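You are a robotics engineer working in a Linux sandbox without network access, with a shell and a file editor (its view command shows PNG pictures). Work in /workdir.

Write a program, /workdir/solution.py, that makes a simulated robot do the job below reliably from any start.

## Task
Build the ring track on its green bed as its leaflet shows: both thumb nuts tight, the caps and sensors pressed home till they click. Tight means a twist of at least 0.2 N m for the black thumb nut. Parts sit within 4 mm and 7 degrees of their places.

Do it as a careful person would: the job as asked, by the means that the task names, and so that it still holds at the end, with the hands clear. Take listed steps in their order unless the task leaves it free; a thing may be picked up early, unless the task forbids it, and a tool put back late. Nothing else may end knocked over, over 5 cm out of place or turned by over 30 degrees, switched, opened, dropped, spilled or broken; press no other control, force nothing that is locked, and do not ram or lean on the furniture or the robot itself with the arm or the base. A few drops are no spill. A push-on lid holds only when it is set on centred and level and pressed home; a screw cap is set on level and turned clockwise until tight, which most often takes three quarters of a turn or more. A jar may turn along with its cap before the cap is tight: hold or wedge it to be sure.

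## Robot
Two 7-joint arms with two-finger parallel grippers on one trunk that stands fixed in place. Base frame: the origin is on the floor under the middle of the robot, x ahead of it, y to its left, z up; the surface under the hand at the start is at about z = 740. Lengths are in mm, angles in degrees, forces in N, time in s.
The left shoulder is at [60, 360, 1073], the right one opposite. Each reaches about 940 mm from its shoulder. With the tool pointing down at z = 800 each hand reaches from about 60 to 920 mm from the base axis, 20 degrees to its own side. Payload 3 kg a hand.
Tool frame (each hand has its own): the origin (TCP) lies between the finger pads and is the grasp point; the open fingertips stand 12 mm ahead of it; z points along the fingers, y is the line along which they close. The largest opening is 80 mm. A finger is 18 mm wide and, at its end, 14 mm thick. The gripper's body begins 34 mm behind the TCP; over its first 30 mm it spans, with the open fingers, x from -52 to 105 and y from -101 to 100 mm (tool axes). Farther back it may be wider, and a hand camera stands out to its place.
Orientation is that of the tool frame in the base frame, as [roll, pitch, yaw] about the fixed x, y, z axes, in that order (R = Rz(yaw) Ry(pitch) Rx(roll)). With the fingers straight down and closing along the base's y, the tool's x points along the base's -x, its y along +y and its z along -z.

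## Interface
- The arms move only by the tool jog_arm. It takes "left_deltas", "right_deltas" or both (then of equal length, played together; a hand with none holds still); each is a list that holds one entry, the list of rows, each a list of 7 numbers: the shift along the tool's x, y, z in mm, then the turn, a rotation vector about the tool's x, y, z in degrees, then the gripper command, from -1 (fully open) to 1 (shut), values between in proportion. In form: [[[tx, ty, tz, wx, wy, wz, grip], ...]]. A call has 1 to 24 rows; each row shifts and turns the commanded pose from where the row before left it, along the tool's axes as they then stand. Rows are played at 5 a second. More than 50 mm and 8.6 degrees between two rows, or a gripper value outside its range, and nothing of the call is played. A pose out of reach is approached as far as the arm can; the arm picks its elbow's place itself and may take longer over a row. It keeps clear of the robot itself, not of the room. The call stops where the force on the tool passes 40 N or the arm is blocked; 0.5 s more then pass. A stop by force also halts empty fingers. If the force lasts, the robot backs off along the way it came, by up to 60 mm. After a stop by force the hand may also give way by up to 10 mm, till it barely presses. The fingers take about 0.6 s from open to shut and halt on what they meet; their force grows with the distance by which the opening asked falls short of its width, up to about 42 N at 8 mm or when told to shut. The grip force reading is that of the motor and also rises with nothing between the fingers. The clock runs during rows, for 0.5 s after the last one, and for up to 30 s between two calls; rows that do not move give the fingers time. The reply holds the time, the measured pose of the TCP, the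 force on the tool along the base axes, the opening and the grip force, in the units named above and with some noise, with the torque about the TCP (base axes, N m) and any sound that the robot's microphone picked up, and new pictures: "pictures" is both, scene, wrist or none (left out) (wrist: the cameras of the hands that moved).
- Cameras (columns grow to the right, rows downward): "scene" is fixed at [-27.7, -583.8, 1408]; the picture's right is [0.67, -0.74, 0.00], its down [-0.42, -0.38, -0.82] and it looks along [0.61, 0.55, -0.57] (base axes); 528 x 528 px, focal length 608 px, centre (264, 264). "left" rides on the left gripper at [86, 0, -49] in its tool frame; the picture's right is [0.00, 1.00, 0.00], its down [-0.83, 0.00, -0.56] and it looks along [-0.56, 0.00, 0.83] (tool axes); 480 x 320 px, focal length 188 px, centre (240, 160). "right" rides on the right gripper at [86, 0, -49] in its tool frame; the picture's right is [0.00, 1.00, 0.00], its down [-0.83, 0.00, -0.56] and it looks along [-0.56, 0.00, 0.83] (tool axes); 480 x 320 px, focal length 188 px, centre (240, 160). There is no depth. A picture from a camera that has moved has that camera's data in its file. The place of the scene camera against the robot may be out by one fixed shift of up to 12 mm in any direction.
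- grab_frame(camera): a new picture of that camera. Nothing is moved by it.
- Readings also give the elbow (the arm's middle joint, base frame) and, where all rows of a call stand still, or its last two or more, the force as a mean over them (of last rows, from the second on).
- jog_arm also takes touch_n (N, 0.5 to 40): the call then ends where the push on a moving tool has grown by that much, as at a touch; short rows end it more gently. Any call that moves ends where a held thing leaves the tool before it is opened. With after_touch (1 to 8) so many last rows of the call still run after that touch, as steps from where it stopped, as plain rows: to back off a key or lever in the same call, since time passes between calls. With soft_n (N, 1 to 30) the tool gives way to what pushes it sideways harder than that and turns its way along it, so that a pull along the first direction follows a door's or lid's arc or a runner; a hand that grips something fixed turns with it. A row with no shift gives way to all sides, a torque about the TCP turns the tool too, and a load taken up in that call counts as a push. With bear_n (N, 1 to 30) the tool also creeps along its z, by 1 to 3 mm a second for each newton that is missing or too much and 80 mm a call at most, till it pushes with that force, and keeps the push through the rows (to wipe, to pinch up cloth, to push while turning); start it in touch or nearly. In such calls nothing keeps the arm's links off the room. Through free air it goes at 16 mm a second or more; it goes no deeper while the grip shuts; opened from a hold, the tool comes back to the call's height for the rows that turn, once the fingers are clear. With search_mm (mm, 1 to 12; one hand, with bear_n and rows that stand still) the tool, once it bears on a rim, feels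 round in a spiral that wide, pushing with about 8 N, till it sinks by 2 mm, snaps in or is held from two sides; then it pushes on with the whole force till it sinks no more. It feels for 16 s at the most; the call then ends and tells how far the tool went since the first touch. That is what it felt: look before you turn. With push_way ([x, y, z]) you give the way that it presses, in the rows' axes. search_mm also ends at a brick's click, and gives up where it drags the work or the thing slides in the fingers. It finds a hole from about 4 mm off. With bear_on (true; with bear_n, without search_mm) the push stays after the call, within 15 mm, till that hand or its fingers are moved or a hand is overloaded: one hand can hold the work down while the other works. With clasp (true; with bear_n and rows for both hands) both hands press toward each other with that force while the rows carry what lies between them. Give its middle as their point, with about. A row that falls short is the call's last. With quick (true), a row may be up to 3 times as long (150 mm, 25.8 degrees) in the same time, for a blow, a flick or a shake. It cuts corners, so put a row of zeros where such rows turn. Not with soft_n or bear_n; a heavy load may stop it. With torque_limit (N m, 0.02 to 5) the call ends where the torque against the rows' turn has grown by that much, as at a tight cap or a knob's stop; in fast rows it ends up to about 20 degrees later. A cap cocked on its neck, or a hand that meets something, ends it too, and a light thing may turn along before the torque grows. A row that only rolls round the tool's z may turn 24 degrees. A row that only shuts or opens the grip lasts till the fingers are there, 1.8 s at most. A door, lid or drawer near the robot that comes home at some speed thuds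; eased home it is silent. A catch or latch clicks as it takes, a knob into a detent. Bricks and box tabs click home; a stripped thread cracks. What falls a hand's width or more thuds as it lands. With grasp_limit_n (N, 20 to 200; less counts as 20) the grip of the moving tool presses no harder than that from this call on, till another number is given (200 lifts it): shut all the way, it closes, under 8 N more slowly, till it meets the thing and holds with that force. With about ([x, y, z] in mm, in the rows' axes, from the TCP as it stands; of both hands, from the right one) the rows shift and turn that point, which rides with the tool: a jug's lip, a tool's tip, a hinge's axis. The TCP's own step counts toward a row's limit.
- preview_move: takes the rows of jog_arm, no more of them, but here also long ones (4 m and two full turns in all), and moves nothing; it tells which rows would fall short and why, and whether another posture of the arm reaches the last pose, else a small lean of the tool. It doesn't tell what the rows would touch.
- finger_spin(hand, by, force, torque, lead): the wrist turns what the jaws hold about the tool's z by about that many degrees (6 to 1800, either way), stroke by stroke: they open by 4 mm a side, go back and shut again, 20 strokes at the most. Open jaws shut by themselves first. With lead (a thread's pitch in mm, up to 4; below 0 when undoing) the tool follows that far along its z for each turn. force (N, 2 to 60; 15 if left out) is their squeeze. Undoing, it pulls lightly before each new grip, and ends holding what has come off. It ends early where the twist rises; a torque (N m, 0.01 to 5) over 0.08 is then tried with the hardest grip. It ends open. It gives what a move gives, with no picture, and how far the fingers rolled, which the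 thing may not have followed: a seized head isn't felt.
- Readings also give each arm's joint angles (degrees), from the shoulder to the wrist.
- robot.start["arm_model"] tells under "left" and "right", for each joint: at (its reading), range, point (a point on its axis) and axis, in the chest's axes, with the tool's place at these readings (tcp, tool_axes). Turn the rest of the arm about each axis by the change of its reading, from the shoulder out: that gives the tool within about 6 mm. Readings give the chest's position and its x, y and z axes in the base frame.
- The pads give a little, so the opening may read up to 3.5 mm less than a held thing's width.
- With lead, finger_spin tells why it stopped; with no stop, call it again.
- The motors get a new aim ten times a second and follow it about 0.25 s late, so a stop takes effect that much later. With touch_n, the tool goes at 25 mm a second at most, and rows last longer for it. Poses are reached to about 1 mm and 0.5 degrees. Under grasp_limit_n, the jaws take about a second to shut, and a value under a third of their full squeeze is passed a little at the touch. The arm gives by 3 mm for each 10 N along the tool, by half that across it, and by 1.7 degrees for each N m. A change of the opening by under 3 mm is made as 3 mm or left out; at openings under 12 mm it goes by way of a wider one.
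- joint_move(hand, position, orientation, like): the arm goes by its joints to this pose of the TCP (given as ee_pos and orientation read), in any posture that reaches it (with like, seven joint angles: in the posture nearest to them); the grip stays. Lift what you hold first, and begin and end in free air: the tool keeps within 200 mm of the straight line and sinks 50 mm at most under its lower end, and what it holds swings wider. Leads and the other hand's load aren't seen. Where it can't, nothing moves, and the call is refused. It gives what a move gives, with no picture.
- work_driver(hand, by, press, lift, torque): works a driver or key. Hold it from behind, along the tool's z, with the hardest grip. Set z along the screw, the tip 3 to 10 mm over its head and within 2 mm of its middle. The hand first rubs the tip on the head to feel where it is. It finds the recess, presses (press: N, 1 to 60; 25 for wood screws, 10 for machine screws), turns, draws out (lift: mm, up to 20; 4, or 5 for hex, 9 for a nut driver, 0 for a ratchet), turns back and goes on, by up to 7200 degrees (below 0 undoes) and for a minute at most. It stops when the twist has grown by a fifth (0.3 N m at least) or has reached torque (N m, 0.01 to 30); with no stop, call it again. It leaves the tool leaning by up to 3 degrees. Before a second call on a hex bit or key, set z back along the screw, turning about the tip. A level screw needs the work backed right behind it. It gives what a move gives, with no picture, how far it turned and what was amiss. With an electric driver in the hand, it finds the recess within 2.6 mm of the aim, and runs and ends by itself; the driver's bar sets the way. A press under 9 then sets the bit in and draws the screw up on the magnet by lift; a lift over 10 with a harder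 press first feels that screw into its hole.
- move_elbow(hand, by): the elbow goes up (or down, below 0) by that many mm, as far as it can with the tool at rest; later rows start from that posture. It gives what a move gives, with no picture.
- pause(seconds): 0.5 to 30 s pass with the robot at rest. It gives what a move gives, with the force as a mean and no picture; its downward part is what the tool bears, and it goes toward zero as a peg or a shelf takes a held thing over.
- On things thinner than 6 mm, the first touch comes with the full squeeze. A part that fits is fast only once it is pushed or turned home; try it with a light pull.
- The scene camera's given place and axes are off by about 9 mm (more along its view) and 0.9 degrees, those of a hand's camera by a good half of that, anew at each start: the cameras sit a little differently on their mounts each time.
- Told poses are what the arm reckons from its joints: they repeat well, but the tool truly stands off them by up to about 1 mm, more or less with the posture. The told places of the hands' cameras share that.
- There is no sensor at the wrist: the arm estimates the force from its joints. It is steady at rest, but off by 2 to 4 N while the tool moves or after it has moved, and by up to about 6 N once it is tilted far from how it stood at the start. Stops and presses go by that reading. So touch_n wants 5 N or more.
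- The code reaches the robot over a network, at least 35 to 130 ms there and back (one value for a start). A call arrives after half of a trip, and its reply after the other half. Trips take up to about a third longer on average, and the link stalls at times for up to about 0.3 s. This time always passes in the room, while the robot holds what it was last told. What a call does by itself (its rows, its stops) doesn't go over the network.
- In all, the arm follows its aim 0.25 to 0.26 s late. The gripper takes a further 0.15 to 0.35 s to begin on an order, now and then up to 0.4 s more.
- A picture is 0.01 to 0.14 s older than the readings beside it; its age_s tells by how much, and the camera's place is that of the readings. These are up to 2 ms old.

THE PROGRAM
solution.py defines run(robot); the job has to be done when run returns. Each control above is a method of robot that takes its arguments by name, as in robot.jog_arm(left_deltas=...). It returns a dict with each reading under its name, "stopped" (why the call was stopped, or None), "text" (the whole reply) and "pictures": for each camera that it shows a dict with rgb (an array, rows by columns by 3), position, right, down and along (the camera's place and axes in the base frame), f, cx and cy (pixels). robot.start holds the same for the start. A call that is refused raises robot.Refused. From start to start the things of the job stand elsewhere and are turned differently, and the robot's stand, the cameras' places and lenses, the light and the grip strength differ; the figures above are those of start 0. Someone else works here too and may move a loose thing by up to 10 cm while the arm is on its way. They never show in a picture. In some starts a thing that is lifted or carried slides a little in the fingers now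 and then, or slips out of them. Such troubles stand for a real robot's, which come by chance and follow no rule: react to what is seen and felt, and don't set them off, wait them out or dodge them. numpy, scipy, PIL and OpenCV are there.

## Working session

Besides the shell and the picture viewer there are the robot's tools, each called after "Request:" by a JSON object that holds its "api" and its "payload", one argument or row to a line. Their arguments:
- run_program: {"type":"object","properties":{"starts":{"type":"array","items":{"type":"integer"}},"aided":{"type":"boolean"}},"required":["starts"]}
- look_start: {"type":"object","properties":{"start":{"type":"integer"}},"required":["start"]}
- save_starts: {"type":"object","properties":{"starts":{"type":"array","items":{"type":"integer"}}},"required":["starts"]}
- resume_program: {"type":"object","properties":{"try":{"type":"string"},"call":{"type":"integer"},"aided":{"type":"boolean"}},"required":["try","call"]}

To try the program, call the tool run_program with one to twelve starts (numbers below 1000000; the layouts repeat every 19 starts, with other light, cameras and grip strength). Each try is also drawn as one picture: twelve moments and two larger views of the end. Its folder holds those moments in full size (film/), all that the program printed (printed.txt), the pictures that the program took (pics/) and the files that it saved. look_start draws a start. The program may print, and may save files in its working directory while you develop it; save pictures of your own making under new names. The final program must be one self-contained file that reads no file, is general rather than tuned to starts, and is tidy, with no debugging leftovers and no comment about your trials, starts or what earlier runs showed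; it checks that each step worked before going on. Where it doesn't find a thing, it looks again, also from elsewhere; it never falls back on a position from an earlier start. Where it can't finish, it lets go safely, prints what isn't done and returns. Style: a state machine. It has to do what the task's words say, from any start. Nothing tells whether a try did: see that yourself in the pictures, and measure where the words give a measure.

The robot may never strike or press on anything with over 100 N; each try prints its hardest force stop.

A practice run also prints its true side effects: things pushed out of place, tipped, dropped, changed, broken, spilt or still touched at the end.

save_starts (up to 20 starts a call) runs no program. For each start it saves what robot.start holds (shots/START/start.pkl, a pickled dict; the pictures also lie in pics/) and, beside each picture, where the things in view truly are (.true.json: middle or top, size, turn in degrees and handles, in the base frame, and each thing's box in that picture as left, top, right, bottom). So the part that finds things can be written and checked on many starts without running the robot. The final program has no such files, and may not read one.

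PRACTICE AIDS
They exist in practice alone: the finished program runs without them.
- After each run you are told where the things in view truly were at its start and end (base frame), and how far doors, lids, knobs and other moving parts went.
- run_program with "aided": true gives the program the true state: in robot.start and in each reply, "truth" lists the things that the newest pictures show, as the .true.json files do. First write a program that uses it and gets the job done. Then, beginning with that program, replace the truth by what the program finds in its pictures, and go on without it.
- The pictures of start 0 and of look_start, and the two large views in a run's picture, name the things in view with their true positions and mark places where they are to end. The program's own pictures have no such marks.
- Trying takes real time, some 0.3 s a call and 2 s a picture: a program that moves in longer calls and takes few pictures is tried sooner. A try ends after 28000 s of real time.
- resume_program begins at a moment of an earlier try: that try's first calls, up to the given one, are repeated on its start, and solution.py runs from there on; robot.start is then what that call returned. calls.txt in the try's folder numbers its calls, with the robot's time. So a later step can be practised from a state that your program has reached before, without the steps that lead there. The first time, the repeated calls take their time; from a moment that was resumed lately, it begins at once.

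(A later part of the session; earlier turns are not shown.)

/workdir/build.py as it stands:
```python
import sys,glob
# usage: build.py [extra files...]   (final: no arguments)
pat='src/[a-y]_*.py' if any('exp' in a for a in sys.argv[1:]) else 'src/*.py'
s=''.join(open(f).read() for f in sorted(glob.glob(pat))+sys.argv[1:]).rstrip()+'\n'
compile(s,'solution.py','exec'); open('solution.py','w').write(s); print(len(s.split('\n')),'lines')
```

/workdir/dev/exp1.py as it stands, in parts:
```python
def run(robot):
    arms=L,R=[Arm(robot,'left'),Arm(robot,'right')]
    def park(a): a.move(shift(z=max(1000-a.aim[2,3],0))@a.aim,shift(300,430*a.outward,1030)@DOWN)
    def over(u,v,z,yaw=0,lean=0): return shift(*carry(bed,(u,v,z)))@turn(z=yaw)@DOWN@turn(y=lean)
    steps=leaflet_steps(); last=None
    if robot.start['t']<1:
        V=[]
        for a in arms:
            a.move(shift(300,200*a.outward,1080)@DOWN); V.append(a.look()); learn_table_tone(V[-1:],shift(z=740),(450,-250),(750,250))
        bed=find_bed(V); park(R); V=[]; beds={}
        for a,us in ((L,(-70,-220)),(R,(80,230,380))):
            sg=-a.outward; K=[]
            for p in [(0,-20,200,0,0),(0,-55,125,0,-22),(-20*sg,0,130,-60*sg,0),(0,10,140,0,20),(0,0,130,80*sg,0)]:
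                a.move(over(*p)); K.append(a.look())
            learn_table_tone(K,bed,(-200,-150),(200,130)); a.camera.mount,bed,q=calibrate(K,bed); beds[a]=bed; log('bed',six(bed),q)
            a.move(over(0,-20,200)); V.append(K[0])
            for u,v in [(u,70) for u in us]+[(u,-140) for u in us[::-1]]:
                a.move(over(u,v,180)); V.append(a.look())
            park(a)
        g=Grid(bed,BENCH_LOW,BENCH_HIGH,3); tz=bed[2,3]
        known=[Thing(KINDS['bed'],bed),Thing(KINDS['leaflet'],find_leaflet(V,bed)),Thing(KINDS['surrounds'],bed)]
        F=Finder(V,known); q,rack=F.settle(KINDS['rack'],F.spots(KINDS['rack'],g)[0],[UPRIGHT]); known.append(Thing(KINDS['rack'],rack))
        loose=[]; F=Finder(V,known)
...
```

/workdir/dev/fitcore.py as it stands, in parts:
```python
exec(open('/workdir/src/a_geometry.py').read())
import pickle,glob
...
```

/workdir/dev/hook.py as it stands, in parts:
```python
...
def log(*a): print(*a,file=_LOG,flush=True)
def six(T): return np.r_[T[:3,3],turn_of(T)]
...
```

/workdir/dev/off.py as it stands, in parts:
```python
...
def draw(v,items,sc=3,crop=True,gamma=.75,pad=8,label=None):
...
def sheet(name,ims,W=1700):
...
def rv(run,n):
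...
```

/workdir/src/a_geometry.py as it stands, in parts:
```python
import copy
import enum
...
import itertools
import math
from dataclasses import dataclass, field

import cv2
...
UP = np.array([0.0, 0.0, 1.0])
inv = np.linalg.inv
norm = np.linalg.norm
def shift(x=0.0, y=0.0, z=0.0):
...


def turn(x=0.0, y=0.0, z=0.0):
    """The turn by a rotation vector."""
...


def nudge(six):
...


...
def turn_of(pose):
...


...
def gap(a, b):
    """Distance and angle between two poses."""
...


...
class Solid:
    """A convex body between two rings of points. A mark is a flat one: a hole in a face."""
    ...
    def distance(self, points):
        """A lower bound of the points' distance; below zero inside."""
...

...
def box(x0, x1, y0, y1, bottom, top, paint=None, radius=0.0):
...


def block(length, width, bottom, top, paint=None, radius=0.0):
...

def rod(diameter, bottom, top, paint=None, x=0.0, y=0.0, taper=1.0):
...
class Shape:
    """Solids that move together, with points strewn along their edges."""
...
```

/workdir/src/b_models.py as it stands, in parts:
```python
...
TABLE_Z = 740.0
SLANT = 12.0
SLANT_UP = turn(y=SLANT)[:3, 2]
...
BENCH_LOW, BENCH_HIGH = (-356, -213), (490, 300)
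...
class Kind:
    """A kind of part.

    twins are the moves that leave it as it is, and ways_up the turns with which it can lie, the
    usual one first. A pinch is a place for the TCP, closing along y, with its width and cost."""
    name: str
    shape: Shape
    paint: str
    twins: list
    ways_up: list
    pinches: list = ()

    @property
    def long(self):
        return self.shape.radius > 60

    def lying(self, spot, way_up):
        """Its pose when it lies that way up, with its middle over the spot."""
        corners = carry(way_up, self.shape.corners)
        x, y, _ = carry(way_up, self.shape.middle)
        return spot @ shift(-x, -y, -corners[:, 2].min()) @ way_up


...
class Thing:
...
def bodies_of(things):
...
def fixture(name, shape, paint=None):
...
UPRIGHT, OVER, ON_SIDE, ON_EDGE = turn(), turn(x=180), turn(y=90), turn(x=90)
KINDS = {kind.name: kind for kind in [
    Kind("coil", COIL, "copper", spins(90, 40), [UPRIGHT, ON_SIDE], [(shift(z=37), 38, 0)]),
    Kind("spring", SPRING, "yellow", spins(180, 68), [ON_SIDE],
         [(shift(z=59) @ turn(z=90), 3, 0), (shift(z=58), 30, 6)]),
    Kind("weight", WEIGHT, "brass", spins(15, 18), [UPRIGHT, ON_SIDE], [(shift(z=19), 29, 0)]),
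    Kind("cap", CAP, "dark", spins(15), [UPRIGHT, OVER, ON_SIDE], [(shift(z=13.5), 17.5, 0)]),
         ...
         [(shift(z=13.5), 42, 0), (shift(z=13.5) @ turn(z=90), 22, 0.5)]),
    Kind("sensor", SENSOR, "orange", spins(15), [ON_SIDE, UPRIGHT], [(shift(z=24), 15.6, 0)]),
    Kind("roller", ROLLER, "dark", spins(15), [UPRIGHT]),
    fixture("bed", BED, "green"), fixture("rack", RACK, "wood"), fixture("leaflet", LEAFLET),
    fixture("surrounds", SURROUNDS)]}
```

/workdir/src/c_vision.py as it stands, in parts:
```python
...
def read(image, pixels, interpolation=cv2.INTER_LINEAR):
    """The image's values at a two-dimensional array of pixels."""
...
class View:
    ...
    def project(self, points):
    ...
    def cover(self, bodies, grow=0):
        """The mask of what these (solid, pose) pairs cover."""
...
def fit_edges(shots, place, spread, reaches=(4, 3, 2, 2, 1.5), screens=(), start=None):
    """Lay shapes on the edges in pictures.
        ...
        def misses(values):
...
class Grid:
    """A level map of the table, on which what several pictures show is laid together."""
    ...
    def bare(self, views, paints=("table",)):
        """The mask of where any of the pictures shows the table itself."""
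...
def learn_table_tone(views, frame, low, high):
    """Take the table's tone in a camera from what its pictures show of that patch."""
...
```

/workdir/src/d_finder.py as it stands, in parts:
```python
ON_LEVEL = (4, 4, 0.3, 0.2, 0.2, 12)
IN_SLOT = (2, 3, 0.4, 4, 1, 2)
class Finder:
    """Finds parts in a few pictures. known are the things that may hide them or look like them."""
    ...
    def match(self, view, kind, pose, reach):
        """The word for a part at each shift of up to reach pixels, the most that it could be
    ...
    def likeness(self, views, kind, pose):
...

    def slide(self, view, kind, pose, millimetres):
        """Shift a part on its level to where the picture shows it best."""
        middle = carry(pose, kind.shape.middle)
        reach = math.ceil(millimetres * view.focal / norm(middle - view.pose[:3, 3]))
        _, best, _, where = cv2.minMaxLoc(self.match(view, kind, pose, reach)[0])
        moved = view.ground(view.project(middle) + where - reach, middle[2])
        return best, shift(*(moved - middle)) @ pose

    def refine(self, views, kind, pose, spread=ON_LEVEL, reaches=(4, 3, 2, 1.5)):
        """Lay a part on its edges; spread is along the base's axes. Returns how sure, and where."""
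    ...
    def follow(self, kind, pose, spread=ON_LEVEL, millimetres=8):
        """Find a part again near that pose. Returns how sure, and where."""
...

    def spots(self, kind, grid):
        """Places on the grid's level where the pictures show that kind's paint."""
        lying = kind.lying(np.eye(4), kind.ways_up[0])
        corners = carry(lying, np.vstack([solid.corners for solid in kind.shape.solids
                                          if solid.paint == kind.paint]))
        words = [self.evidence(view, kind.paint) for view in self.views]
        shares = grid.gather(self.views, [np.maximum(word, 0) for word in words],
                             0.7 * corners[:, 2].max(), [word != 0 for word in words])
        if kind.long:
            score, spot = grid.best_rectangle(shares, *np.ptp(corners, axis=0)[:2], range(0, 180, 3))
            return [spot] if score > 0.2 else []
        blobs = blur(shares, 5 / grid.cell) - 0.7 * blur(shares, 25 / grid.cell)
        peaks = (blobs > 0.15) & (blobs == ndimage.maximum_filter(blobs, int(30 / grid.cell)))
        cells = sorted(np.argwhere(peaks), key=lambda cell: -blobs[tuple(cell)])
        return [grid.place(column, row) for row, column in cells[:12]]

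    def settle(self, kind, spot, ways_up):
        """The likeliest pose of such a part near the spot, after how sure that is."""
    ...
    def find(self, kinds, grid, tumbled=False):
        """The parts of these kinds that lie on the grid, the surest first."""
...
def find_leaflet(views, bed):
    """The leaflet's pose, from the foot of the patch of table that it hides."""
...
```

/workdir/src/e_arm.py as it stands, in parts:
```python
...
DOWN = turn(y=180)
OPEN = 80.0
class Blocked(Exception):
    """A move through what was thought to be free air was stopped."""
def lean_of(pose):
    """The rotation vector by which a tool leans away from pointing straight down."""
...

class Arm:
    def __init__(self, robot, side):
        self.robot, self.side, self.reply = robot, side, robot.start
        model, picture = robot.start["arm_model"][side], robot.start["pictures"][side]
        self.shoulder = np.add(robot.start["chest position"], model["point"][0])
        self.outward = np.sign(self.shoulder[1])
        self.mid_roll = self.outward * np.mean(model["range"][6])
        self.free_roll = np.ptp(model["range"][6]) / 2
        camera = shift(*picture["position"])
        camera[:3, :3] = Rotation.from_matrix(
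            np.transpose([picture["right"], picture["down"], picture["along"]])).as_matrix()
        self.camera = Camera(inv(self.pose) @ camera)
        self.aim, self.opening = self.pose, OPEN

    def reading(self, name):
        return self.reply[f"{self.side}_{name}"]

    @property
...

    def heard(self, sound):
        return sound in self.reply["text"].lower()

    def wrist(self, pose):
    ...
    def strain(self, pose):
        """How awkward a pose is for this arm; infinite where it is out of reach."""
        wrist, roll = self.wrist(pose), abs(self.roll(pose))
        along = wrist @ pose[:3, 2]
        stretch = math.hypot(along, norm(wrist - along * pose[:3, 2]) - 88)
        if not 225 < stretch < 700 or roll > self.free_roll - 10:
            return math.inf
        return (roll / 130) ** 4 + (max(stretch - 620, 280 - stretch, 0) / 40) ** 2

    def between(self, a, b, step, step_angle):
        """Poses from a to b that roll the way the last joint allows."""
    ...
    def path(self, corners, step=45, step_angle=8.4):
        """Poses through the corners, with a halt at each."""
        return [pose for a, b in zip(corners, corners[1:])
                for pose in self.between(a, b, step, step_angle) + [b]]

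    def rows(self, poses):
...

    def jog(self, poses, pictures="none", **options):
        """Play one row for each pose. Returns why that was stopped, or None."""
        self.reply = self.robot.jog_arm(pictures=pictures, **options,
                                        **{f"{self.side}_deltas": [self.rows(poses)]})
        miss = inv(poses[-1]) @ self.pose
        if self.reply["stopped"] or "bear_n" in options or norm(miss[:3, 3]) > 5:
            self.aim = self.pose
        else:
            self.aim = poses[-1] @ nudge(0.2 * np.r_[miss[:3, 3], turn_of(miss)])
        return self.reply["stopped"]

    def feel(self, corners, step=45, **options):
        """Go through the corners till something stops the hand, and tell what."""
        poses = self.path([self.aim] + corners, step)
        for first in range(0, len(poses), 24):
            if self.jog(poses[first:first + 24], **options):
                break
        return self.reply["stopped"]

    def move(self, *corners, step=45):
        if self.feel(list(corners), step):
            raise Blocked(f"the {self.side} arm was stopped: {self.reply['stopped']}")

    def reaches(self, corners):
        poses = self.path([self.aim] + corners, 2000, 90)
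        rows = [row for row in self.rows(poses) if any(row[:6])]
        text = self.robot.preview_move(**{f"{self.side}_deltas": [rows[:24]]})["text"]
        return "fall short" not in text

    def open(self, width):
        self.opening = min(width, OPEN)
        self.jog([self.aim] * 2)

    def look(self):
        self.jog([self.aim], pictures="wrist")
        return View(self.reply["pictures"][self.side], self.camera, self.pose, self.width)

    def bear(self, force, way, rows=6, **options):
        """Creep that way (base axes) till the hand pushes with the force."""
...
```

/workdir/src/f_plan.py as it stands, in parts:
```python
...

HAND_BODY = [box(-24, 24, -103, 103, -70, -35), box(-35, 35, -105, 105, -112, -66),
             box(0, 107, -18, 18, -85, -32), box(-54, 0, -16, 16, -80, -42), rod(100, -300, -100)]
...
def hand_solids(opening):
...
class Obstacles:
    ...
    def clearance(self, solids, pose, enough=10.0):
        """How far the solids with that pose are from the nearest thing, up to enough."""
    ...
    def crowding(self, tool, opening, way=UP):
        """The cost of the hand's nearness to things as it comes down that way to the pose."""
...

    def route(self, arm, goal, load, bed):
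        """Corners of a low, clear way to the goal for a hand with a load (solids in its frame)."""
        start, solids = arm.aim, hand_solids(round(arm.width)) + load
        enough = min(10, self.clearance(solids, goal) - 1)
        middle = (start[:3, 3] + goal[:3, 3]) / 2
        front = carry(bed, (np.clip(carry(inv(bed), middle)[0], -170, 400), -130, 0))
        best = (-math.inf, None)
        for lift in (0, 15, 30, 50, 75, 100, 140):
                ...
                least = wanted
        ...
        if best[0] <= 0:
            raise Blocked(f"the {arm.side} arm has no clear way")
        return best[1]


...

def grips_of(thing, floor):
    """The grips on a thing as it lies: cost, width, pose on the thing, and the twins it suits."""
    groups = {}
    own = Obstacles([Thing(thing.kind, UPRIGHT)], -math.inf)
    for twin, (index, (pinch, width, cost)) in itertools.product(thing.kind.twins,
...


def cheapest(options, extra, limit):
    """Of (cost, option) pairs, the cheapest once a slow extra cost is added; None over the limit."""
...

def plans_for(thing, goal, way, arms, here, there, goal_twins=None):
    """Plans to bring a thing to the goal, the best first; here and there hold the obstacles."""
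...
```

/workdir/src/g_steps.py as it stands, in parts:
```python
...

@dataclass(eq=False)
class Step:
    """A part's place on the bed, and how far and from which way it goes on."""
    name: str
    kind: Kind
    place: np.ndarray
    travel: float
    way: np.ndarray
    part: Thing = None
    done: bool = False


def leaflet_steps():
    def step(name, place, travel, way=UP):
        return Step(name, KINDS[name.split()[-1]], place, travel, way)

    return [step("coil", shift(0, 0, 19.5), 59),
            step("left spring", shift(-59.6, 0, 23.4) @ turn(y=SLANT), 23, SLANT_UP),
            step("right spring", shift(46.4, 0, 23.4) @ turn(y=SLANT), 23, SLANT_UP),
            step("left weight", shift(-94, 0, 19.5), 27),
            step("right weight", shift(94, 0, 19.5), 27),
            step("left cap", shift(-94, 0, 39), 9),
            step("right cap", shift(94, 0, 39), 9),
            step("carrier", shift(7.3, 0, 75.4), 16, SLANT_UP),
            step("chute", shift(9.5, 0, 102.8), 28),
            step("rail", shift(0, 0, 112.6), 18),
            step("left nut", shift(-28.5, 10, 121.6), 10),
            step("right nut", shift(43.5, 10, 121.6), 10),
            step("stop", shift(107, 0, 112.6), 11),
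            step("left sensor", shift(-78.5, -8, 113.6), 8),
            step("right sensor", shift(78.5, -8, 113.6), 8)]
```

Request:
{"api": "run_program", "payload": {
  "starts": [97],
  "aided": true
}}

```text
start 97: the program ran to its end; ended at 24 s after 11 calls; force stops 0; side effects: none; picture: runs/014_start97/film.png
truly, at the start (base frame, mm): leaf spring middle [424.0, -36.0, 780.0], turned -90.0 degrees; leaf spring middle [472.0, -40.0, 780.0], turned -90.0 degrees; magnet coil middle [591.0, 55.0, 760.0], turned 154.0 degrees; balance weight middle [468.0, -103.0, 749.0], turned -162.0 degrees; balance weight middle [351.0, -117.0, 749.0], turned -76.0 degrees; track carrier middle [588.0, 296.0, 768.0], turned -61.0 degrees; ring chute middle [370.0, 118.0, 750.0], turned -123.0 degrees; cover rail middle [414.0, 350.0, 744.0], turned -157.0 degrees; end stop middle [573.0, -127.0, 747.0], turned -47.0 degrees; weight cap middle [552.0, -210.0, 746.0], turned -27.0 degrees; weight cap middle [417.0, -118.0, 746.0], turned 87.0 degrees; black thumb nut middle [701.0, -196.0, 749.0], turned 11.0 degrees; black thumb nut middle [429.0, -182.0, 749.0], turned -172.0 degrees; ring sensor middle [301.0, -168.0, 748.0], turned 49.0 degrees; ring sensor middle [375.0, -216.0, 748.0], turned 27.0 degrees; ring track leaflet middle [756.0, 140.0, 873.0], turned -90.0 degrees
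truly, at the end (base frame, mm): leaf spring middle [424.0, -36.0, 780.0], turned -90.0 degrees; leaf spring middle [472.0, -40.0, 780.0], turned -90.0 degrees; magnet coil middle [591.0, 55.0, 760.0], turned 154.0 degrees; balance weight middle [468.0, -103.0, 749.0], turned -162.0 degrees; balance weight middle [351.0, -117.0, 749.0], turned -76.0 degrees; track carrier middle [588.0, 296.0, 768.0], turned -61.0 degrees; ring chute middle [370.0, 118.0, 750.0], turned -123.0 degrees; cover rail middle [414.0, 350.0, 744.0], turned -157.0 degrees; end stop middle [573.0, -127.0, 747.0], turned -47.0 degrees; weight cap middle [552.0, -210.0, 746.0], turned -27.0 degrees; weight cap middle [417.0, -118.0, 746.0], turned 87.0 degrees; black thumb nut middle [701.0, -196.0, 749.0], turned 11.0 degrees; black thumb nut middle [429.0, -182.0, 749.0], turned -172.0 degrees; ring sensor middle [301.0, -168.0, 748.0], turned 49.0 degrees; ring sensor middle [375.0, -216.0, 748.0], turned 27.0 degrees; roller cap middle [429.0, -267.0, 746.0], turned -90.0 degrees
```

```bash
cd /workdir && cat > dev/t_hand.py <<'EOF'
exec(open('/workdir/dev/off.py').read())
ims=[]
for n,(yaw,w) in enumerate(((0,80),(-90,80),(-180,30),(80,30))):
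    v=rv('014_start97',n+1); ims.append(draw(v,[(Shape([s]),shift(430,140,930)@turn(z=yaw)@DOWN) for s in hand_solids(w)],3,pad=10))
sheet('a',ims,1300)
EOF
python dev/t_hand.py; grep -c short runs/014_start97/log.txt
```

```text
0
```

View /workdir/v/a.png

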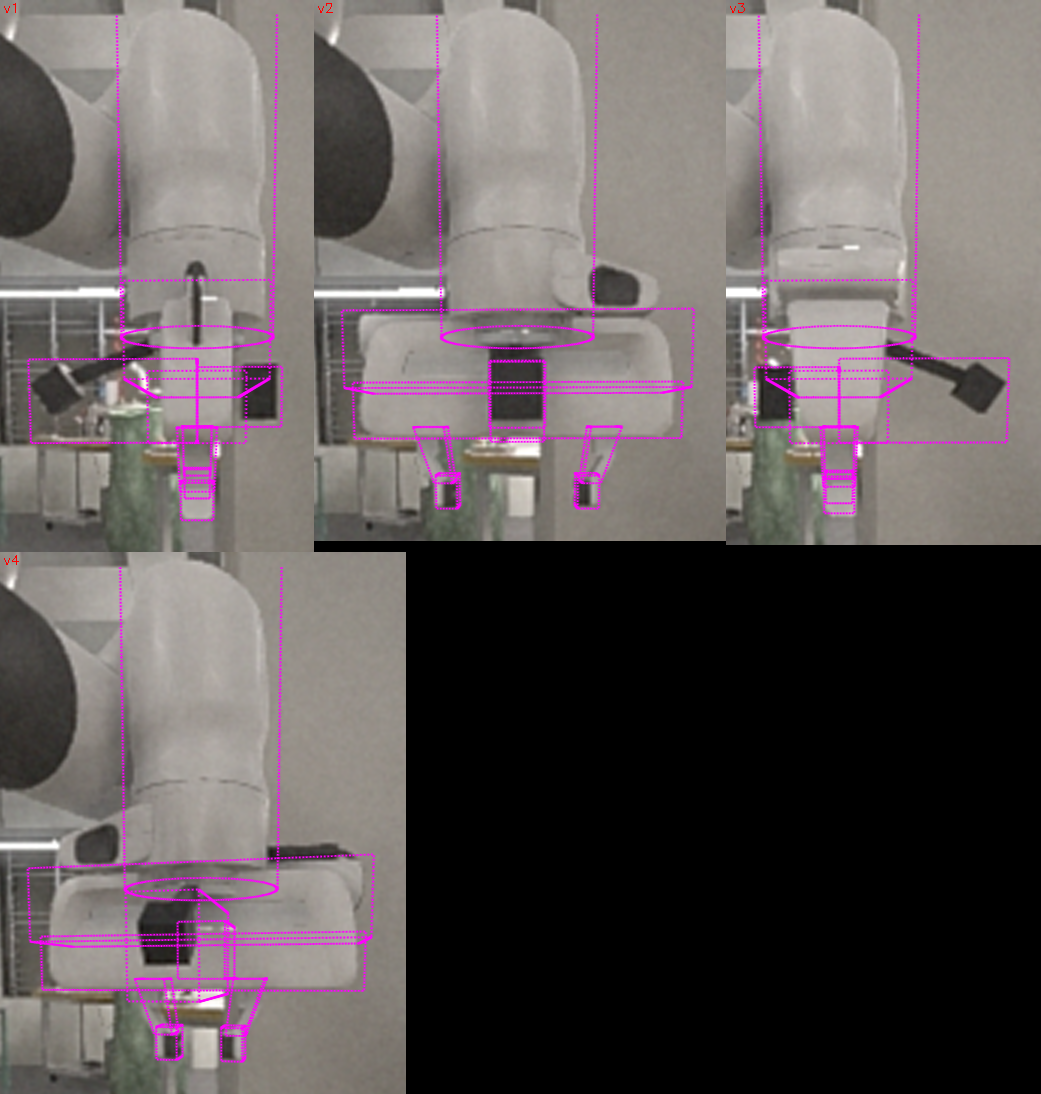

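```bash
cd /workdir && python - <<'EOF'
s=open('src/f_plan.py').read()
a=s.index('HAND_BODY = '); b=s.index('TIP_GAP')
s=s[:a]+'''HAND_BODY = [Solid(block(66, 210, -105, 0).low, block(42, 204, -36, -35).high, None),
             block(66, 200, -152, -105), rod(94, -300, -110), box(-53, 0, -16, 16, -78, -43),
             block(28, 32, -13, 13).moved(shift(88, 0, -62) @ turn(y=-34)),
             block(60, 32, -6, 6).moved(shift(55, 0, -80) @ turn(y=-25))]
'''+s[b:]
a=s.index('    def route('); b=s.index('def grips_of')
s=s[:a]+'''    def route(self, arm, start, goal, solids):
        """Corners of a low, clear way for a hand made of these solids, or None."""
        middle = (start[:3, 3] + goal[:3, 3]) / 2
        front = carry(arm.bed, (np.clip(carry(inv(arm.bed), middle)[0], -170, 400), -130, 0))
        best = (0.0, None)
        for height in self.table + np.array([40, 55, 70, 90, 110, 130, 150, 170, 190, 215, 240]):
            first, last = (shift(z=max(height - pose[2, 3], 0)) @ pose for pose in (start, goal))
            wanted = max(min(self.clearance(solids, pose, 13) for pose in (first, last)) - 1, 4)
            ways = [[shift(*(point - pose[:3, 3])[:2], max(first[2, 3], last[2, 3]) - pose[2, 3]) @ pose]
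                    for point in (middle, front) for pose in (first, last)]
            for via in [[]] + ways:
                least = wanted
                for pose in arm.path([first, *via, last], 20, 10):
                    least = self.clearance(solids, pose, least)
                    if least <= best[0]:
                        break
                if least >= wanted or least > best[0]:
                    best = (least, [first, *via, last, goal])
                if least >= wanted:
                    return best[1]
        return best[1]


@dataclass
class Plan:
    """A way to take a thing and put it somewhere.

    twin says how the thing's frame is taken, grip is the tool's pose in that frame, and goal is
    where that frame goes in the bed's, from the side that way points to."""
    cost: float
    arm: Arm
    thing: Thing
    twin: np.ndarray
    grip: np.ndarray
    width: float
    opening: float
    goal: np.ndarray
    way: np.ndarray

    @property
    def pick(self):
        return self.thing.pose @ self.twin @ self.grip

    def place(self, height=0.0):
        return self.arm.bed @ shift(*height * self.way) @ self.goal @ self.grip

    @property
    def loaded_hand(self):
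        load = [solid.moved(inv(self.grip)) for solid in self.thing.kind.shape.bodies]
        return hand_solids(round(self.width)) + load


'''+s[b:]
a=s.index('def plans_for(')
s=s[:a]+'''def best_goal(arm, grip, width, goals, way, obstacles, limit=40.0):
    """The cheapest of the goals (poses in the bed's frame) for that grip, after its cost; or None."""
    tools = arm.bed @ np.array(goals) @ grip
    leans = np.degrees(np.arccos(np.clip(-tools[:, 2, 2], -1, 1)))
    costs = (leans / 28) ** 2 + (tools[:, 0, 0] + 1) / 2
    return cheapest([(costs[i] + arm.strain(tools[i]), goals[i])
                     for i in np.flatnonzero((leans < 63) & (costs < limit))],
                    lambda goal: obstacles.crowding(arm.bed @ goal @ grip, round(width + 8),
                                                    arm.bed[:3, :3] @ way), limit)


def best_pick(arm, thing, grip, width, twins, obstacles, limit=40.0):
    """The cheapest twin and opening to take a thing with that grip, after the cost; or None."""
    options = []
    for twin in twins:
        tool = thing.pose @ twin @ grip
        cost = arm.strain(tool) + (tool[0, 0] + 1) / 4
        options += [(cost, (twin, round(width + 14))), (cost + 2, (twin, round(width + 7)))]
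    return cheapest(options, lambda pick: obstacles.crowding(thing.pose @ pick[0] @ grip, pick[1]), limit)


def can_take(thing, arms, obstacles, limit):
    return any(best_pick(arm, thing, grip, width, twins, obstacles, limit - cost)
               for cost, width, grip, twins in grips_of(thing) for arm in arms)


def best_plan(thing, goals, way, arms, obstacles, limit=40.0):
    """The cheapest plan to bring a thing to one of the goals, or None."""
    best = None
    for (cost, width, grip, twins), arm in itertools.product(grips_of(thing), arms):
        cost += 0.5 * arm.parked
        place = cost < limit and best_goal(arm, grip, width, goals, way, obstacles, limit - cost)
        pick = place and best_pick(arm, thing, grip, width, twins, obstacles, limit - cost - place[0])
        if pick:
            (twin, opening), limit = pick[1], cost + place[0] + pick[0]
            best = Plan(limit, arm, thing, twin, grip, width, opening, place[1], way)
    return best


'''
s=s.replace("def grips_of(thing, floor):","def grips_of(thing):").replace("    groups = {}\n","    groups, floor = {}, thing.corners[:, 2].min()\n")
open('src/f_plan.py','w').write(s)

s=open('src/e_arm.py').read()
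s=s.replace('''        self.aim, self.opening = self.pose, OPEN
''','''        self.aim, self.opening = self.pose, OPEN
        self.bed = None
        self.parked = self.clicked = False
        self.out_of_reach = []
''')
s=s.replace('''class Arm:
''','''class Arm:
    """One arm. aim is its commanded pose, and bed the bed's pose as this arm reckons it."""

''')
s=s.replace('''    def heard(self, sound):
        return sound in self.reply["text"].lower()
''','''    @property
    def holding(self):
        return self.opening == 0 and self.width > 1.5
''')
s=s.replace('''            return math.inf
        return (roll''','''            return math.inf
        if any(np.less(gap(pose, other), (40, 25)).all() for other in self.out_of_reach):
            return math.inf
        return (roll''')
a=s.index('    def jog('); b=s.index('    def reaches(')
s=s[:a]+'''    def jog(self, poses, pictures="none", **options):
        """Play one row for each pose. Returns why that was stopped, or None."""
        self.reply = self.robot.jog_arm(pictures=pictures, **options,
                                        **{f"{self.side}_deltas": [self.rows(poses)]})
        self.clicked |= bool(re.search("heard:.*(snap|click)", self.reply["text"]))
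        miss = inv(poses[-1]) @ self.pose
        short = re.search(r"out of reach.*row (\\d+)", self.reply["text"])
        if self.reply["stopped"] or "bear_n" in options:
            self.aim = self.pose
        elif np.less(gap(poses[-1], self.pose), (6, 3)).all():
            self.aim = poses[-1] @ nudge(0.2 * np.r_[miss[:3, 3], turn_of(miss)])
        elif short:
            self.aim = poses[int(short[1]) - 1]
            return "a pose is out of reach"
        else:
            self.aim = self.pose
        return self.reply["stopped"]

    def feel(self, corners, step=45, **options):
        """Go through the corners till something stops the hand, and tell what."""
        poses, self.parked = self.path([self.aim] + corners, step), False
        for first in range(0, len(poses), 24):
            stop = self.jog(poses[first:first + 24], **options)
            if stop:
                return stop
        return None

    def move(self, *corners, step=45):
        stop = self.feel(list(corners), step)
        if stop:
            if "reach" in stop:
                self.out_of_reach.append(corners[-1])
                self.feel([self.pose])
            raise Blocked(f"the {self.side} arm was stopped: {stop}")

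'''+s[b:]
s=s.replace('''        return [pose for a, b in zip(corners, corners[1:])
''','''        return [pose for a, b in zip(corners, corners[1:]) if not np.allclose(a, b, 0, 1e-4)
''')
s=s.rstrip()+'''

    def spin(self, **options):
        self.reply = self.robot.finger_spin(hand=self.side, **options)
        self.aim, self.opening = self.pose, self.width
        return self.reply["text"]


'''
open('src/e_arm.py','w').write(s)
s=open('src/a_geometry.py').read()
s=s.replace("import math\nfrom dataclasses import dataclass, field","import math\nimport re\nfrom dataclasses import dataclass")
open('src/a_geometry.py','w').write(s)
s=open('src/b_models.py').read()
s=s.replace('''[ON_SIDE, UPRIGHT], [(shift(z=24), 15.6, 0)]),''','''[ON_SIDE, UPRIGHT],
         [(shift(z=24), 15.6, 1), (shift(z=18), 15.6, 0), (shift(z=16.5) @ turn(x=90), 33, 2)]),''')
open('src/b_models.py','w').write(s)

s=open('src/d_finder.py').read()
s=s.replace('''    def spots(''','''    def in_hand(self, kind, held):
        """A held part's pose on the tool, where it may have slid or swung. Returns how sure, too."""
        view = self.views[0]

        def refined(start):
            x, share = fit_edges([(view, kind.shape)],
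                                 lambda x: [inv(view.camera.mount) @ nudge(x) @ start],
                                 (1.5, 0.5, 1, 0.5, 2, 0.5), (4, 3, 2, 1.5))
            pose = nudge(x) @ start
            return (2 * share + self.likeness([view], kind, view.tool @ pose)) / 3, pose

        def looks(pose):
            return self.likeness([view], kind, view.tool @ pose)

        starts = [nudge((x, 0, z, 0, swing, 0)) @ held for x in (-4, 0, 4) for z in (-4, 0, 3, 6, 10)
                  for swing in (-24, -15, -7, 0, 7, 15, 24)]
        sure, pose = refined(held)
        other = max(map(refined, sorted(starts, key=looks)[-5:]), key=lambda pair: pair[0])
        return other if other[0] > sure + 0.08 else (sure, pose)

    def spots(''')
open('src/d_finder.py','w').write(s)

s=open('src/g_steps.py').read()
a=s.index('@dataclass')
s=s[:a]+'''@dataclass(eq=False)
class Step:
    """A part's place on the bed, what it sits on, and how far and from which way it goes on."""
    name: str
    place: np.ndarray
    base: str
    travel: float
    way: np.ndarray
    done: bool = False

    @property
    def kind(self):
        return KINDS[self.name.split()[-1]]

    @property
    def goals(self):
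        return [self.place @ twin for twin in self.kind.twins]


def leaflet_steps():
    return [Step("coil", shift(0, 0, 19.5), "bed", 59, UP),
            Step("left spring", shift(-59.8, 0, 23.4) @ turn(y=SLANT), "bed", 24, SLANT_UP),
            Step("right spring", shift(46.2, 0, 23.4) @ turn(y=SLANT), "bed", 24, SLANT_UP),
            Step("left weight", shift(-94, 0, 19.5), "bed", 27, UP),
            Step("right weight", shift(94, 0, 19.5), "bed", 27, UP),
            Step("left cap", shift(-94, 0, 39), "bed", 8, UP),
            Step("right cap", shift(94, 0, 39), "bed", 8, UP),
            Step("carrier", shift(7.5, 0, 75.4), "bed", 16, SLANT_UP),
            Step("chute", shift(10, 0, 102.8), "carrier", 28, UP),
            Step("rail", shift(0.5, 0, 112.6), "chute", 18, UP),
            Step("left nut", shift(-28, 10, 121.6), "rail", 9, UP),
            Step("right nut", shift(44, 10, 121.6), "rail", 9, UP),
            Step("stop", shift(107.8, 0, 112.8), "chute", 12, UP),
            Step("left sensor", shift(-77.7, -8, 113.8), "rail", 8, UP),
            Step("right sensor", shift(79.3, -8, 113.8), "rail", 8, UP)]


'''
open('src/g_steps.py','w').write(s)
EOF
cat > src/h_world.py <<'EOF'
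# ----------------------------------------------------------------------------------------------
# What is known of the bench
# ----------------------------------------------------------------------------------------------

class World:
    """The things that stand fast, the loose parts, and the clutter that belongs to no step."""

    def __init__(self, bed):
        self.bed, self.table = bed, bed[2, 3]
        self.fast = [Thing(KINDS["bed"], bed), Thing(KINDS["surrounds"], bed)]
        self.loose, self.clutter = [], []

    def things(self, *without):
        return [thing for thing in self.fast + self.loose if thing not in without]

    def named(self, name):
        return next((thing for thing in self.fast if thing.kind.name == name), None)

    def stock(self, kind):
        return [thing for thing in self.loose if thing.kind is kind]

    def obstacles(self, *without, more=()):
        return Obstacles(self.things(*without) + self.clutter + list(more), self.table)

    def grid(self, height=0.0):
        return Grid(self.bed @ shift(z=height), BENCH_LOW, BENCH_HIGH, 3)

    def find_fixtures(self, views):
        """Find the leaflet and the rack; tell whether both are there."""
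        finder, rack = Finder(views, self.fast), KINDS["rack"]
        racks = [finder.settle(rack, spot, rack.ways_up) for spot in finder.spots(rack, self.grid())]
        leaflet = find_leaflet(views, self.bed)
        if leaflet is None or not racks or racks[0][0] < 0.3:
            return False
        self.fast += [Thing(KINDS["leaflet"], leaflet), Thing(rack, racks[0][1])]
        return True

    def forget_moved(self, views):
        """Drop the loose things whose places these pictures show empty, and return them."""
        moved = [thing for thing in self.loose if Finder(views, self.things(thing)).misses(thing)]
        self.loose = [thing for thing in self.loose if thing not in moved]
        return moved

    def find_springs(self, views, count):
        spring = KINDS["spring"]
        for slot in RACK_SLOTS:
            finder = Finder(views, self.things())
            sure, pose = finder.follow(spring, self.named("rack").pose @ slot, IN_SLOT, 4)
            if sure > 0.35 and len(self.stock(spring)) < count and all(
                    gap(pose, other.pose)[0] > 15 for other in self.stock(spring)):
                self.loose.append(Thing(spring, pose))

    def find_parts(self, views, needed, tumbled):
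        """Look for parts till there are as many of each kind as needed says."""
        self.find_springs(views, needed["spring"])
        for names in (("carrier", "chute", "rail", "coil", "spring"),
                      ("weight", "cap", "nut", "stop", "sensor")):
            kinds = [KINDS[name] for name in names if len(self.stock(KINDS[name])) < needed[name]]
            if any(kind.paint == "dark" for kind in kinds):
                kinds.append(KINDS["roller"])
            for thing in Finder(views, self.things()).find(kinds, self.grid(), tumbled):
                if len(self.stock(thing.kind)) < needed[thing.kind.name]:
                    self.loose.append(thing)

    def find_clutter(self, views):
        """Take whatever else covers the table in these pictures for something to keep clear of."""
        grid = self.grid()
        points = grid.points(0)
        looks = sum(read((view.open & ~view.cover(bodies_of(self.things()), 4)).astype(np.float32),
                         view.project(points)) * (norm(points - view.pose[:3, 3], axis=-1) < 340)
                    for view in views)
        covered = ndimage.binary_opening((looks > 1.5) & ~grid.bare(views, ("table", "tape")),
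                                         np.ones((3, 3)))
        seen = points[looks > 1.5]
        self.clutter = [thing for thing in self.clutter
                        if not (norm(seen[:, :2] - thing.middle[:2], axis=1) < 30).any()]
        labels, count = ndimage.label(covered)
        for index in range(1, count + 1):
            (x, y), size, yaw = cv2.minAreaRect(points[labels == index][:, :2].astype(np.float32))
            shape = Shape([block(size[0] + 8, size[1] + 8, 0, 22)])
            self.clutter.append(Thing(fixture("clutter", shape), shift(x, y, self.table) @ turn(z=yaw)))

    def free_spots(self, thing):
        """Places before the bed, in its frame, with room to lay a thing down; the best first."""
        room = 30 if thing.kind.long else thing.kind.shape.radius
        others = [solid.moved(inv(self.bed) @ pose)
                  for solid, pose in bodies_of(self.things(thing) + self.clutter)]
        points = Grid(np.eye(4), (-250, -180), (340, 20), 10).points(10).reshape(-1, 3)
        free = np.min([solid.distance(points) for solid in others], 0) - room
        here = carry(inv(self.bed), thing.middle)
        worth = np.minimum(free, 70) - 0.05 * norm(points - here, axis=1) - 0.03 * np.abs(points[:, 0])
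        worth -= 0.5 * np.maximum(400 - carry(self.bed, points)[:, 0], 0)
        spots = []
        for index in np.argsort(-worth):
            if free[index] > 10 and all(norm(points[index] - other) > 70 for other in spots):
                spots.append(points[index])
        return [shift(x, y) for x, y, _ in spots[:8]]

    def rests(self, thing, spot, way_up, tilt=0.0):
        """The poses, in the bed's frame, in which a thing fits on that spot."""
        obstacles, kind = self.obstacles(thing), thing.kind
        poses = [kind.lying(spot @ turn(z=yaw), turn(y=tilt) @ way_up) for yaw in range(0, 360, 30)]
        return [pose for pose in poses
                if (carry(pose, kind.shape.corners)[:, :2] > BENCH_LOW).all()
                and obstacles.clearance(kind.shape.bodies, self.bed @ pose) >= 10]


EOF
python - <<'EOF'
s=open('/workdir/src/d_finder.py').read()
s=s.replace('''    def slide(''','''    def misses(self, thing):
        """Whether the pictures give a good look at a thing's place, and don't show it there."""
        views = [view for view in self.views if norm(view.pose[:3, 3] - thing.middle) < 300]
        sums = np.array([(t.item(), m, a) for t, m, a in
                         (self.match(view, thing.kind, thing.pose, 0) for view in views)
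                         if m > max(0.8 * a, 100)]).reshape(-1, 3).sum(0)
        return sums[0] < -0.6 * sums[1]

    def slide(''')
open('/workdir/src/d_finder.py','w').write(s)
s=open('/workdir/src/b_models.py').read()
s=s.replace('''COIL = ''','''RACK_SLOTS = [shift(0, -71, 6), shift(0, -23, 6)]
COIL = ''',1)
open('/workdir/src/b_models.py','w').write(s)
EOF
cat > src/z_machine.py <<'EOF'
# ----------------------------------------------------------------------------------------------
# The state machine
# ----------------------------------------------------------------------------------------------

NUT_TORQUE = 0.35
NUT_THREAD = 6.4
SNAP_FORCES = (16, 25, 33)
MOST_TRIES = 14
SURVEY_POINTS = [(-70, 80), (-220, 50), (-220, -170), (-70, -170), (80, -170), (230, -170),
                 (380, -170), (380, 60), (230, 60), (80, 80)]


class State(enum.Enum):
    """Each value names the Builder's method that does the state's work and returns the next."""
    FIND_BED = "find_bed"
    CALIBRATE = "calibrate"
    SURVEY = "survey"
    CHOOSE = "choose"
    SEARCH = "search"
    APPROACH = "approach"
    GRASP = "grasp"
    CARRY = "carry"
    SET_DOWN = "set_down"
    INSERT = "insert"
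    PRESS = "press"
    TIGHTEN = "tighten"
    CHECK = "check"
    RECOVER = "recover"
    FINISH = "finish"
    END = None


class Stuck(Exception):
    """The job can't be brought any farther."""


class Builder:
    def __init__(self, robot):
        self.robot = robot
        self.arms = [Arm(robot, "left"), Arm(robot, "right")]
        self.arm = self.arms[0]
        self.steps = leaflet_steps()
        self.world = self.plan = None
        self.final_move = False
        self.lost_at = []
        self.tries = collections.Counter()

    def run(self):
        state = State.FIND_BED
        while state is not State.END:
            try:
                state = getattr(self, state.value)()
            except (Blocked, self.robot.Refused) as trouble:
                print(f"{state.value}: {trouble}")
                state = State.RECOVER
            except Stuck as trouble:
                print(f"Giving up: {trouble}")
                state = State.FINISH

    # --- helpers ---

    @property
    def step(self):
        return next((step for step in self.steps if not step.done), None)

    @property
    def needed(self):
        return collections.Counter(step.kind.name for step in self.steps if not step.done)

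    @property
    def missing(self):
        return [name for name, count in self.needed.items() if len(self.world.stock(KINDS[name])) < count]

    def attempt(self, what, most=MOST_TRIES):
        """Count a try at something within the present step; returns how many went before."""
        self.tries[self.step, what] += 1
        if self.tries[self.step, what] > most:
            raise Stuck(f"too many tries to {what}")
        return self.tries[self.step, what] - 1

    def use(self, arm):
        for other in self.arms:
            if other is not arm and not other.parked:
                self.park(other)
        self.arm = arm
        return arm

    def park(self, arm):
        home = shift(300, 430 * arm.outward, 1030) @ DOWN
        if self.world:
            self.travel(arm, home)
        else:
            arm.move(home)
        arm.parked = True

    def travel(self, arm, goal):
        load = [self.plan.thing] if arm.holding else []
        solids = self.plan.loaded_hand if load else hand_solids(round(max(arm.width, arm.opening)))
        corners = self.world.obstacles(*load).route(arm, arm.aim, goal, solids)
        if not corners:
            arm.out_of_reach.append(goal)
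            raise Blocked(f"the {arm.side} arm has no clear way")
        arm.move(*corners)

    def look_at(self, points, yaw=0):
        """Pictures from above these points of the table (in the bed's frame)."""
        views, obstacles = [], self.world.obstacles()
        for x, y in points:
            options = []
            for inward, back, arm in itertools.product((0, 60, 120), (0, 60, 120), self.arms):
                spot = carry(self.world.bed, (x - inward * np.sign(x), y - back, 180))
                tool = shift(*spot) @ turn(z=yaw) @ shift(x=30) @ DOWN
                options.append(((inward + back) / 20 + arm.parked + arm.strain(tool), (arm, tool)))
            best = cheapest(options, lambda option: 20 * obstacles.crowding(option[1], OPEN), 40)
            if best:
                arm, tool = best[1]
                self.use(arm).opening = OPEN
                self.travel(arm, tool)
                views.append(arm.look())
        return views

    def lose(self, *things):
        """These things aren't where they were thought to be."""
        self.lost_at += [carry(inv(self.world.bed), thing.middle)[:2] for thing in things]
        self.world.loose = [thing for thing in self.world.loose if thing not in things]
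        return State.SEARCH

    def let_go(self):
        """Open a little and draw back the way the hand came."""
        arm = self.arm
        if arm.opening == 0:
            arm.open(arm.width + 9)
        arm.move(shift(*40 * arm.bed[:3, :3] @ self.plan.way) @ arm.aim, step=15)

    def measure_grip(self):
        """Look at how the part sits in the fingers now. Returns the picture and how sure that is."""
        view = self.arm.look()
        if not self.arm.holding:
            raise Blocked(f"the {self.plan.thing.kind.name} slipped out")
        sure, held = Finder([view], []).in_hand(self.plan.thing.kind, inv(self.plan.grip))
        self.plan.grip = inv(held)
        return view, sure

    # --- getting to know the bench ---

    def find_bed(self):
        shift_x = (0, 120, -60)[self.attempt("find the bed", 3)]
        views = []
        for arm in self.arms:
            arm.move(shift(300 + shift_x, 200 * arm.outward, 1080) @ DOWN)
            views.append(arm.look())
            learn_table_tone(views[-1:], shift(z=TABLE_Z), (450, -250), (750, 250))
        bed = find_bed(views)
        for arm in self.arms:
            arm.bed = bed
        return State.FIND_BED if bed is None else State.CALIBRATE

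    def calibrate(self):
        for arm in reversed(self.arms):
            side, views = self.use(arm).outward, []
            for x, y, z, yaw, lean in ((0, -20, 200, 0, 0), (0, -55, 125, 0, -22),
                                       (20 * side, 0, 130, 60 * side, 0), (0, 10, 140, 0, 20),
                                       (0, 0, 130, -80 * side, 0)):
                arm.move(shift(*carry(arm.bed, (x, y, z))) @ turn(z=yaw) @ DOWN @ turn(y=lean))
                views.append(arm.look())
            arm.move(views[0].tool)
            learn_table_tone(views, arm.bed, (-200, -150), (200, 130))
            mount, bed, share = calibrate(views, arm.bed)
            if share < 0.45:
                return State.FIND_BED
            arm.camera.mount, arm.bed = mount, bed
        self.world = World(self.arm.bed)
        return State.SURVEY

    def survey(self):
        views = self.look_at(SURVEY_POINTS, (0, 20, -20, 0)[self.attempt("survey the bench", 4)])
        if not self.world.find_fixtures(views):
            return State.SURVEY
        self.world.find_parts(views, self.needed, tumbled=False)
        self.world.find_clutter(views)
        return State.SEARCH if self.missing else State.CHOOSE

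    def search(self):
        """Look round where things were lost, or else over the whole bench, each time turned anew."""
        if self.lost_at:
            self.attempt("find a part again")
            x, y = self.lost_at[-1]
            views = self.look_at([(x - 60, y - 50), (x + 60, y - 50), (x, y + 40)])
            self.lost_at.pop()
        else:
            yaw = (0, 50, -50)[self.attempt(f"find the {self.missing[0]}", 3)]
            views = self.look_at(SURVEY_POINTS, yaw)
        self.lose(*self.world.forget_moved(views))
        self.world.find_parts(views, self.needed, tumbled=True)
        self.world.find_clutter(views)
        if not self.missing:
            self.lost_at = []
        return State.SEARCH if self.lost_at else State.CHOOSE

    # --- deciding what to move ---

    def choose(self):
        step, world = self.step, self.world
        if step is None:
            return State.FINISH
        if not world.stock(step.kind):
            return State.SEARCH
        self.attempt(f"plan for the {step.name}", 60)
        self.plan, self.final_move = self.plan_to_make_room(), False
        if not self.plan:
            plans = [self.plan_to_place(thing, step) for thing in world.stock(step.kind)]
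            self.plan = min(filter(None, plans), key=lambda plan: plan.cost, default=None)
            self.final_move = self.plan is not None
        self.plan = self.plan or self.plan_to_free(step)
        if not self.plan:
            raise Stuck(f"no way to take the {step.name}")
        self.use(self.plan.arm)
        return State.APPROACH if self.within_reach(self.plan) else State.CHOOSE

    def built_before(self, step):
        """The parts that will have been added by the time of a step."""
        return [Thing(other.kind, self.world.bed @ other.place)
                for other in self.steps[:self.steps.index(step)] if not other.done]

    def plan_to_place(self, thing, step, instead_of=None, limit=40.0):
        obstacles = self.world.obstacles(thing, instead_of, more=self.built_before(step))
        return best_plan(thing, step.goals, step.way, self.arms, obstacles, limit)

    def plan_to_shift(self, thing, step):
        """A plan to lay a thing on a free spot so that it can go to its place from there."""
        kind, world = thing.kind, self.world
        obstacles = world.obstacles(thing)
        for spot in world.free_spots(thing):
            best, limit = None, 40.0
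            for rest in world.rests(thing, spot, kind.ways_up[0]):
                onward = self.plan_to_place(Thing(kind, world.bed @ rest), step, thing, limit)
                plan = onward and best_plan(thing, [rest @ twin for twin in kind.twins], UP,
                                            self.arms, obstacles, limit - onward.cost)
                if plan:
                    best, limit = plan, plan.cost + onward.cost - 1
                if len(kind.twins) > 8 and rest[2, 2] > 0.9:
                    break
            if best:
                return best
        return None

    def plan_to_make_room(self):
        """A plan to move a part that would be walled in by the time it is needed, or None."""
        if self.step.name not in ("coil", "carrier"):
            return None
        last_steps = {step.kind: step for step in self.steps if step.kind is not self.step.kind}
        for thing in self.world.loose:
            step = last_steps.get(thing.kind)
            if not step or self.tries[thing] >= 2 or abs(carry(inv(self.world.bed), thing.middle)[0]) > 230:
                continue
            later = Obstacles(self.world.fast + self.built_before(step), self.world.table)
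            if not can_take(thing, self.arms, later, 8):
                plan = self.plan_to_shift(thing, step)
                if plan:
                    return plan
        return None

    def plan_to_free(self, step):
        """A plan to lay the step's part better, or else to move a neighbour out of its way."""
        stock = self.world.stock(step.kind)
        last_steps = {other.kind: other for other in self.steps}
        for thing in sorted(self.world.loose, key=lambda thing: (
                self.tries[thing], min(norm(thing.middle - part.middle) for part in stock))):
            if min(norm(thing.middle - part.middle) for part in stock) < 200:
                plan = self.plan_to_shift(thing, step if thing in stock else last_steps[thing.kind])
                if plan:
                    return plan
        return None

    def hover_height(self):
        return self.step.travel + 20 if self.final_move else 30

    def within_reach(self, plan):
        """Ask the arm whether it can go all the way; what it can't is barred from later plans."""
        arm, above = plan.arm, shift(z=75) @ plan.pick
        there = self.world.obstacles().route(arm, arm.aim, above, hand_solids(plan.opening))
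        if not there or not arm.reaches(there + [plan.pick]):
            arm.out_of_reach.append(plan.pick)
            return False
        onward = self.world.obstacles(plan.thing).route(
            arm, shift(z=35) @ plan.pick, plan.place(self.hover_height()), plan.loaded_hand)
        if not onward or not arm.reaches(there + [plan.pick] + onward + [plan.place()]):
            arm.out_of_reach.append(plan.place())
            return False
        return True

    # --- moving a part ---

    def approach(self):
        """Come down over the part, and see that it and its neighbours are still there."""
        arm, plan, thing, views = self.arm, self.plan, self.plan.thing, []
        self.attempt("take a part", 30)
        arm.opening = plan.opening
        self.travel(arm, shift(z=75) @ plan.pick)
        spread = IN_SLOT if thing.kind.name == "spring" and thing.pose[2, 2] > 0.9 else ON_LEVEL
        for height in (75, 30):
            arm.move(shift(z=height) @ plan.pick, step=25)
            views.append(arm.look())
            finder = Finder(views, self.world.things(thing))
            sure, pose = finder.follow(thing.kind, thing.pose, spread)
            if sure < 0.35 or finder.likeness(views[-1:], thing.kind, pose) < 0.1:
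                return self.lose(thing)
            thing.pose = pose
            moved = self.world.forget_moved(views[-1:])
            if moved:
                return self.lose(*moved)
            if self.world.obstacles(thing).clearance(hand_solids(plan.opening), plan.pick) < 0:
                return State.CHOOSE
        return State.GRASP

    def grasp(self):
        arm, plan = self.arm, self.plan
        arm.feel([shift(z=20) @ plan.pick, plan.pick], 4, touch_n=10)
        if gap(arm.pose, plan.pick)[0] < 4:
            arm.open(0)
            if arm.holding and abs(arm.width - plan.width) < 4:
                self.tries[plan.thing] += 1
                arm.move(shift(z=35) @ arm.aim, step=15)
                return State.CARRY
            arm.open(plan.opening)
        arm.move(shift(z=50) @ arm.aim, step=15)
        return self.lose(plan.thing)

    def carry(self):
        """Bring the part over its goal; where it has slid, find a goal that suits the new grip."""
        arm, plan = self.arm, self.plan
        _, sure = self.measure_grip()
        obstacles = self.world.obstacles(plan.thing)
        if sure < 0.3 or obstacles.clearance(hand_solids(round(plan.width)), plan.place()) < -1:
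            return self.put_aside()
        self.travel(arm, plan.place(self.hover_height()))
        return State.INSERT if self.final_move else State.SET_DOWN

    def put_aside(self):
        """Carry the held part to a free spot, to take it anew from there."""
        arm, plan, world = self.arm, self.plan, self.world
        self.attempt("put a part aside")
        kind, obstacles = plan.thing.kind, world.obstacles(plan.thing)
        for way_up, spot in itertools.product(kind.ways_up, world.free_spots(plan.thing)):
            goals = [rest @ twin for rest in world.rests(plan.thing, spot, way_up) for twin in kind.twins]
            best = goals and best_goal(arm, plan.grip, plan.width, goals, UP, obstacles)
            if best:
                plan.goal, plan.way, self.final_move = best[1], UP, False
                self.travel(arm, plan.place(self.hover_height()))
                return State.SET_DOWN
        raise Stuck(f"no place to lay the {kind.name} down")

    def set_down(self):
        arm, plan = self.arm, self.plan
        self.measure_grip()
        arm.feel([plan.place(12), plan.place(-3)], 3, touch_n=6)
        plan.thing.pose = self.world.bed @ plan.goal
        self.let_go()
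        return State.CHOOSE

    # --- fitting a part ---

    def aim_at_base(self, view):
        """The tool's pose with the part at its place, by where the picture shows what it sits on."""
        plan, base = self.plan, self.world.named(self.step.base)
        held = Thing(plan.thing.kind, view.tool @ inv(plan.grip))
        expected = self.arm.bed @ inv(self.world.bed) @ base.pose
        finder = Finder([view], self.world.things(base, plan.thing) + [held])
        sure, pose = finder.refine([view], base.kind, expected, IN_PLACE, (3, 2, 1.5))
        trusted = sure > 0.45 and gap(pose, expected)[0] < 3
        return pose @ inv(expected) @ plan.place() if trusted else plan.place()

    def insert(self):
        """Line the part up, lower it by feel, and see that it has gone on before letting go."""
        arm, plan, step = self.arm, self.plan, self.step
        if self.attempt(f"fit the {step.name}") % 4 == 3:
            return self.put_aside()
        out = arm.bed[:3, :3] @ step.way
        self.measure_grip()
        arm.move(plan.place(step.travel + 7), step=20)
        seat = self.aim_at_base(self.measure_grip()[0])
        rest = NUT_THREAD if step.kind.name == "nut" else 0

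        def height():
            return (arm.pose[:3, 3] - seat[:3, 3]) @ out - rest

        arm.feel([shift(*(step.travel + 3) * out) @ seat, shift(*(rest - 3) * out) @ seat], 2, touch_n=6)
        if height() > 3:
            arm.bear(8, -out, min(24, 5 + int(height() / 3)))
        if height() > (1.3 if rest else 3.5):
            arm.bear(10, -out, search_mm=1.5 if rest else 3)
        if step.kind.name in ("cap", "sensor") and height() < 5:
            for force in SNAP_FORCES:
                if not arm.clicked:
                    arm.bear(force, -out, 8)
        self.measure_grip()
        miss = (inv(plan.goal) @ inv(arm.bed) @ arm.pose @ inv(plan.grip))
        if not arm.clicked and norm(carry(miss, step.kind.shape.middle) - step.kind.shape.middle) > rest + 4.5:
            arm.move(shift(*(self.hover_height() - height()) * out) @ arm.aim, step=10)
            return State.CARRY
        if rest:
            return State.TIGHTEN
        self.let_go()
        return State.CHECK

    def press(self):
        """Press a part home with the shut fingertips."""
        arm, step = self.arm, self.step
        self.attempt(f"press the {step.name} home", 3)
        grip = shift(z=step.kind.shape.corners[:, 2].max() + 12) @ DOWN
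        best = best_goal(arm, grip, 0, step.goals, UP, self.world.obstacles(self.plan.thing))
        if not best:
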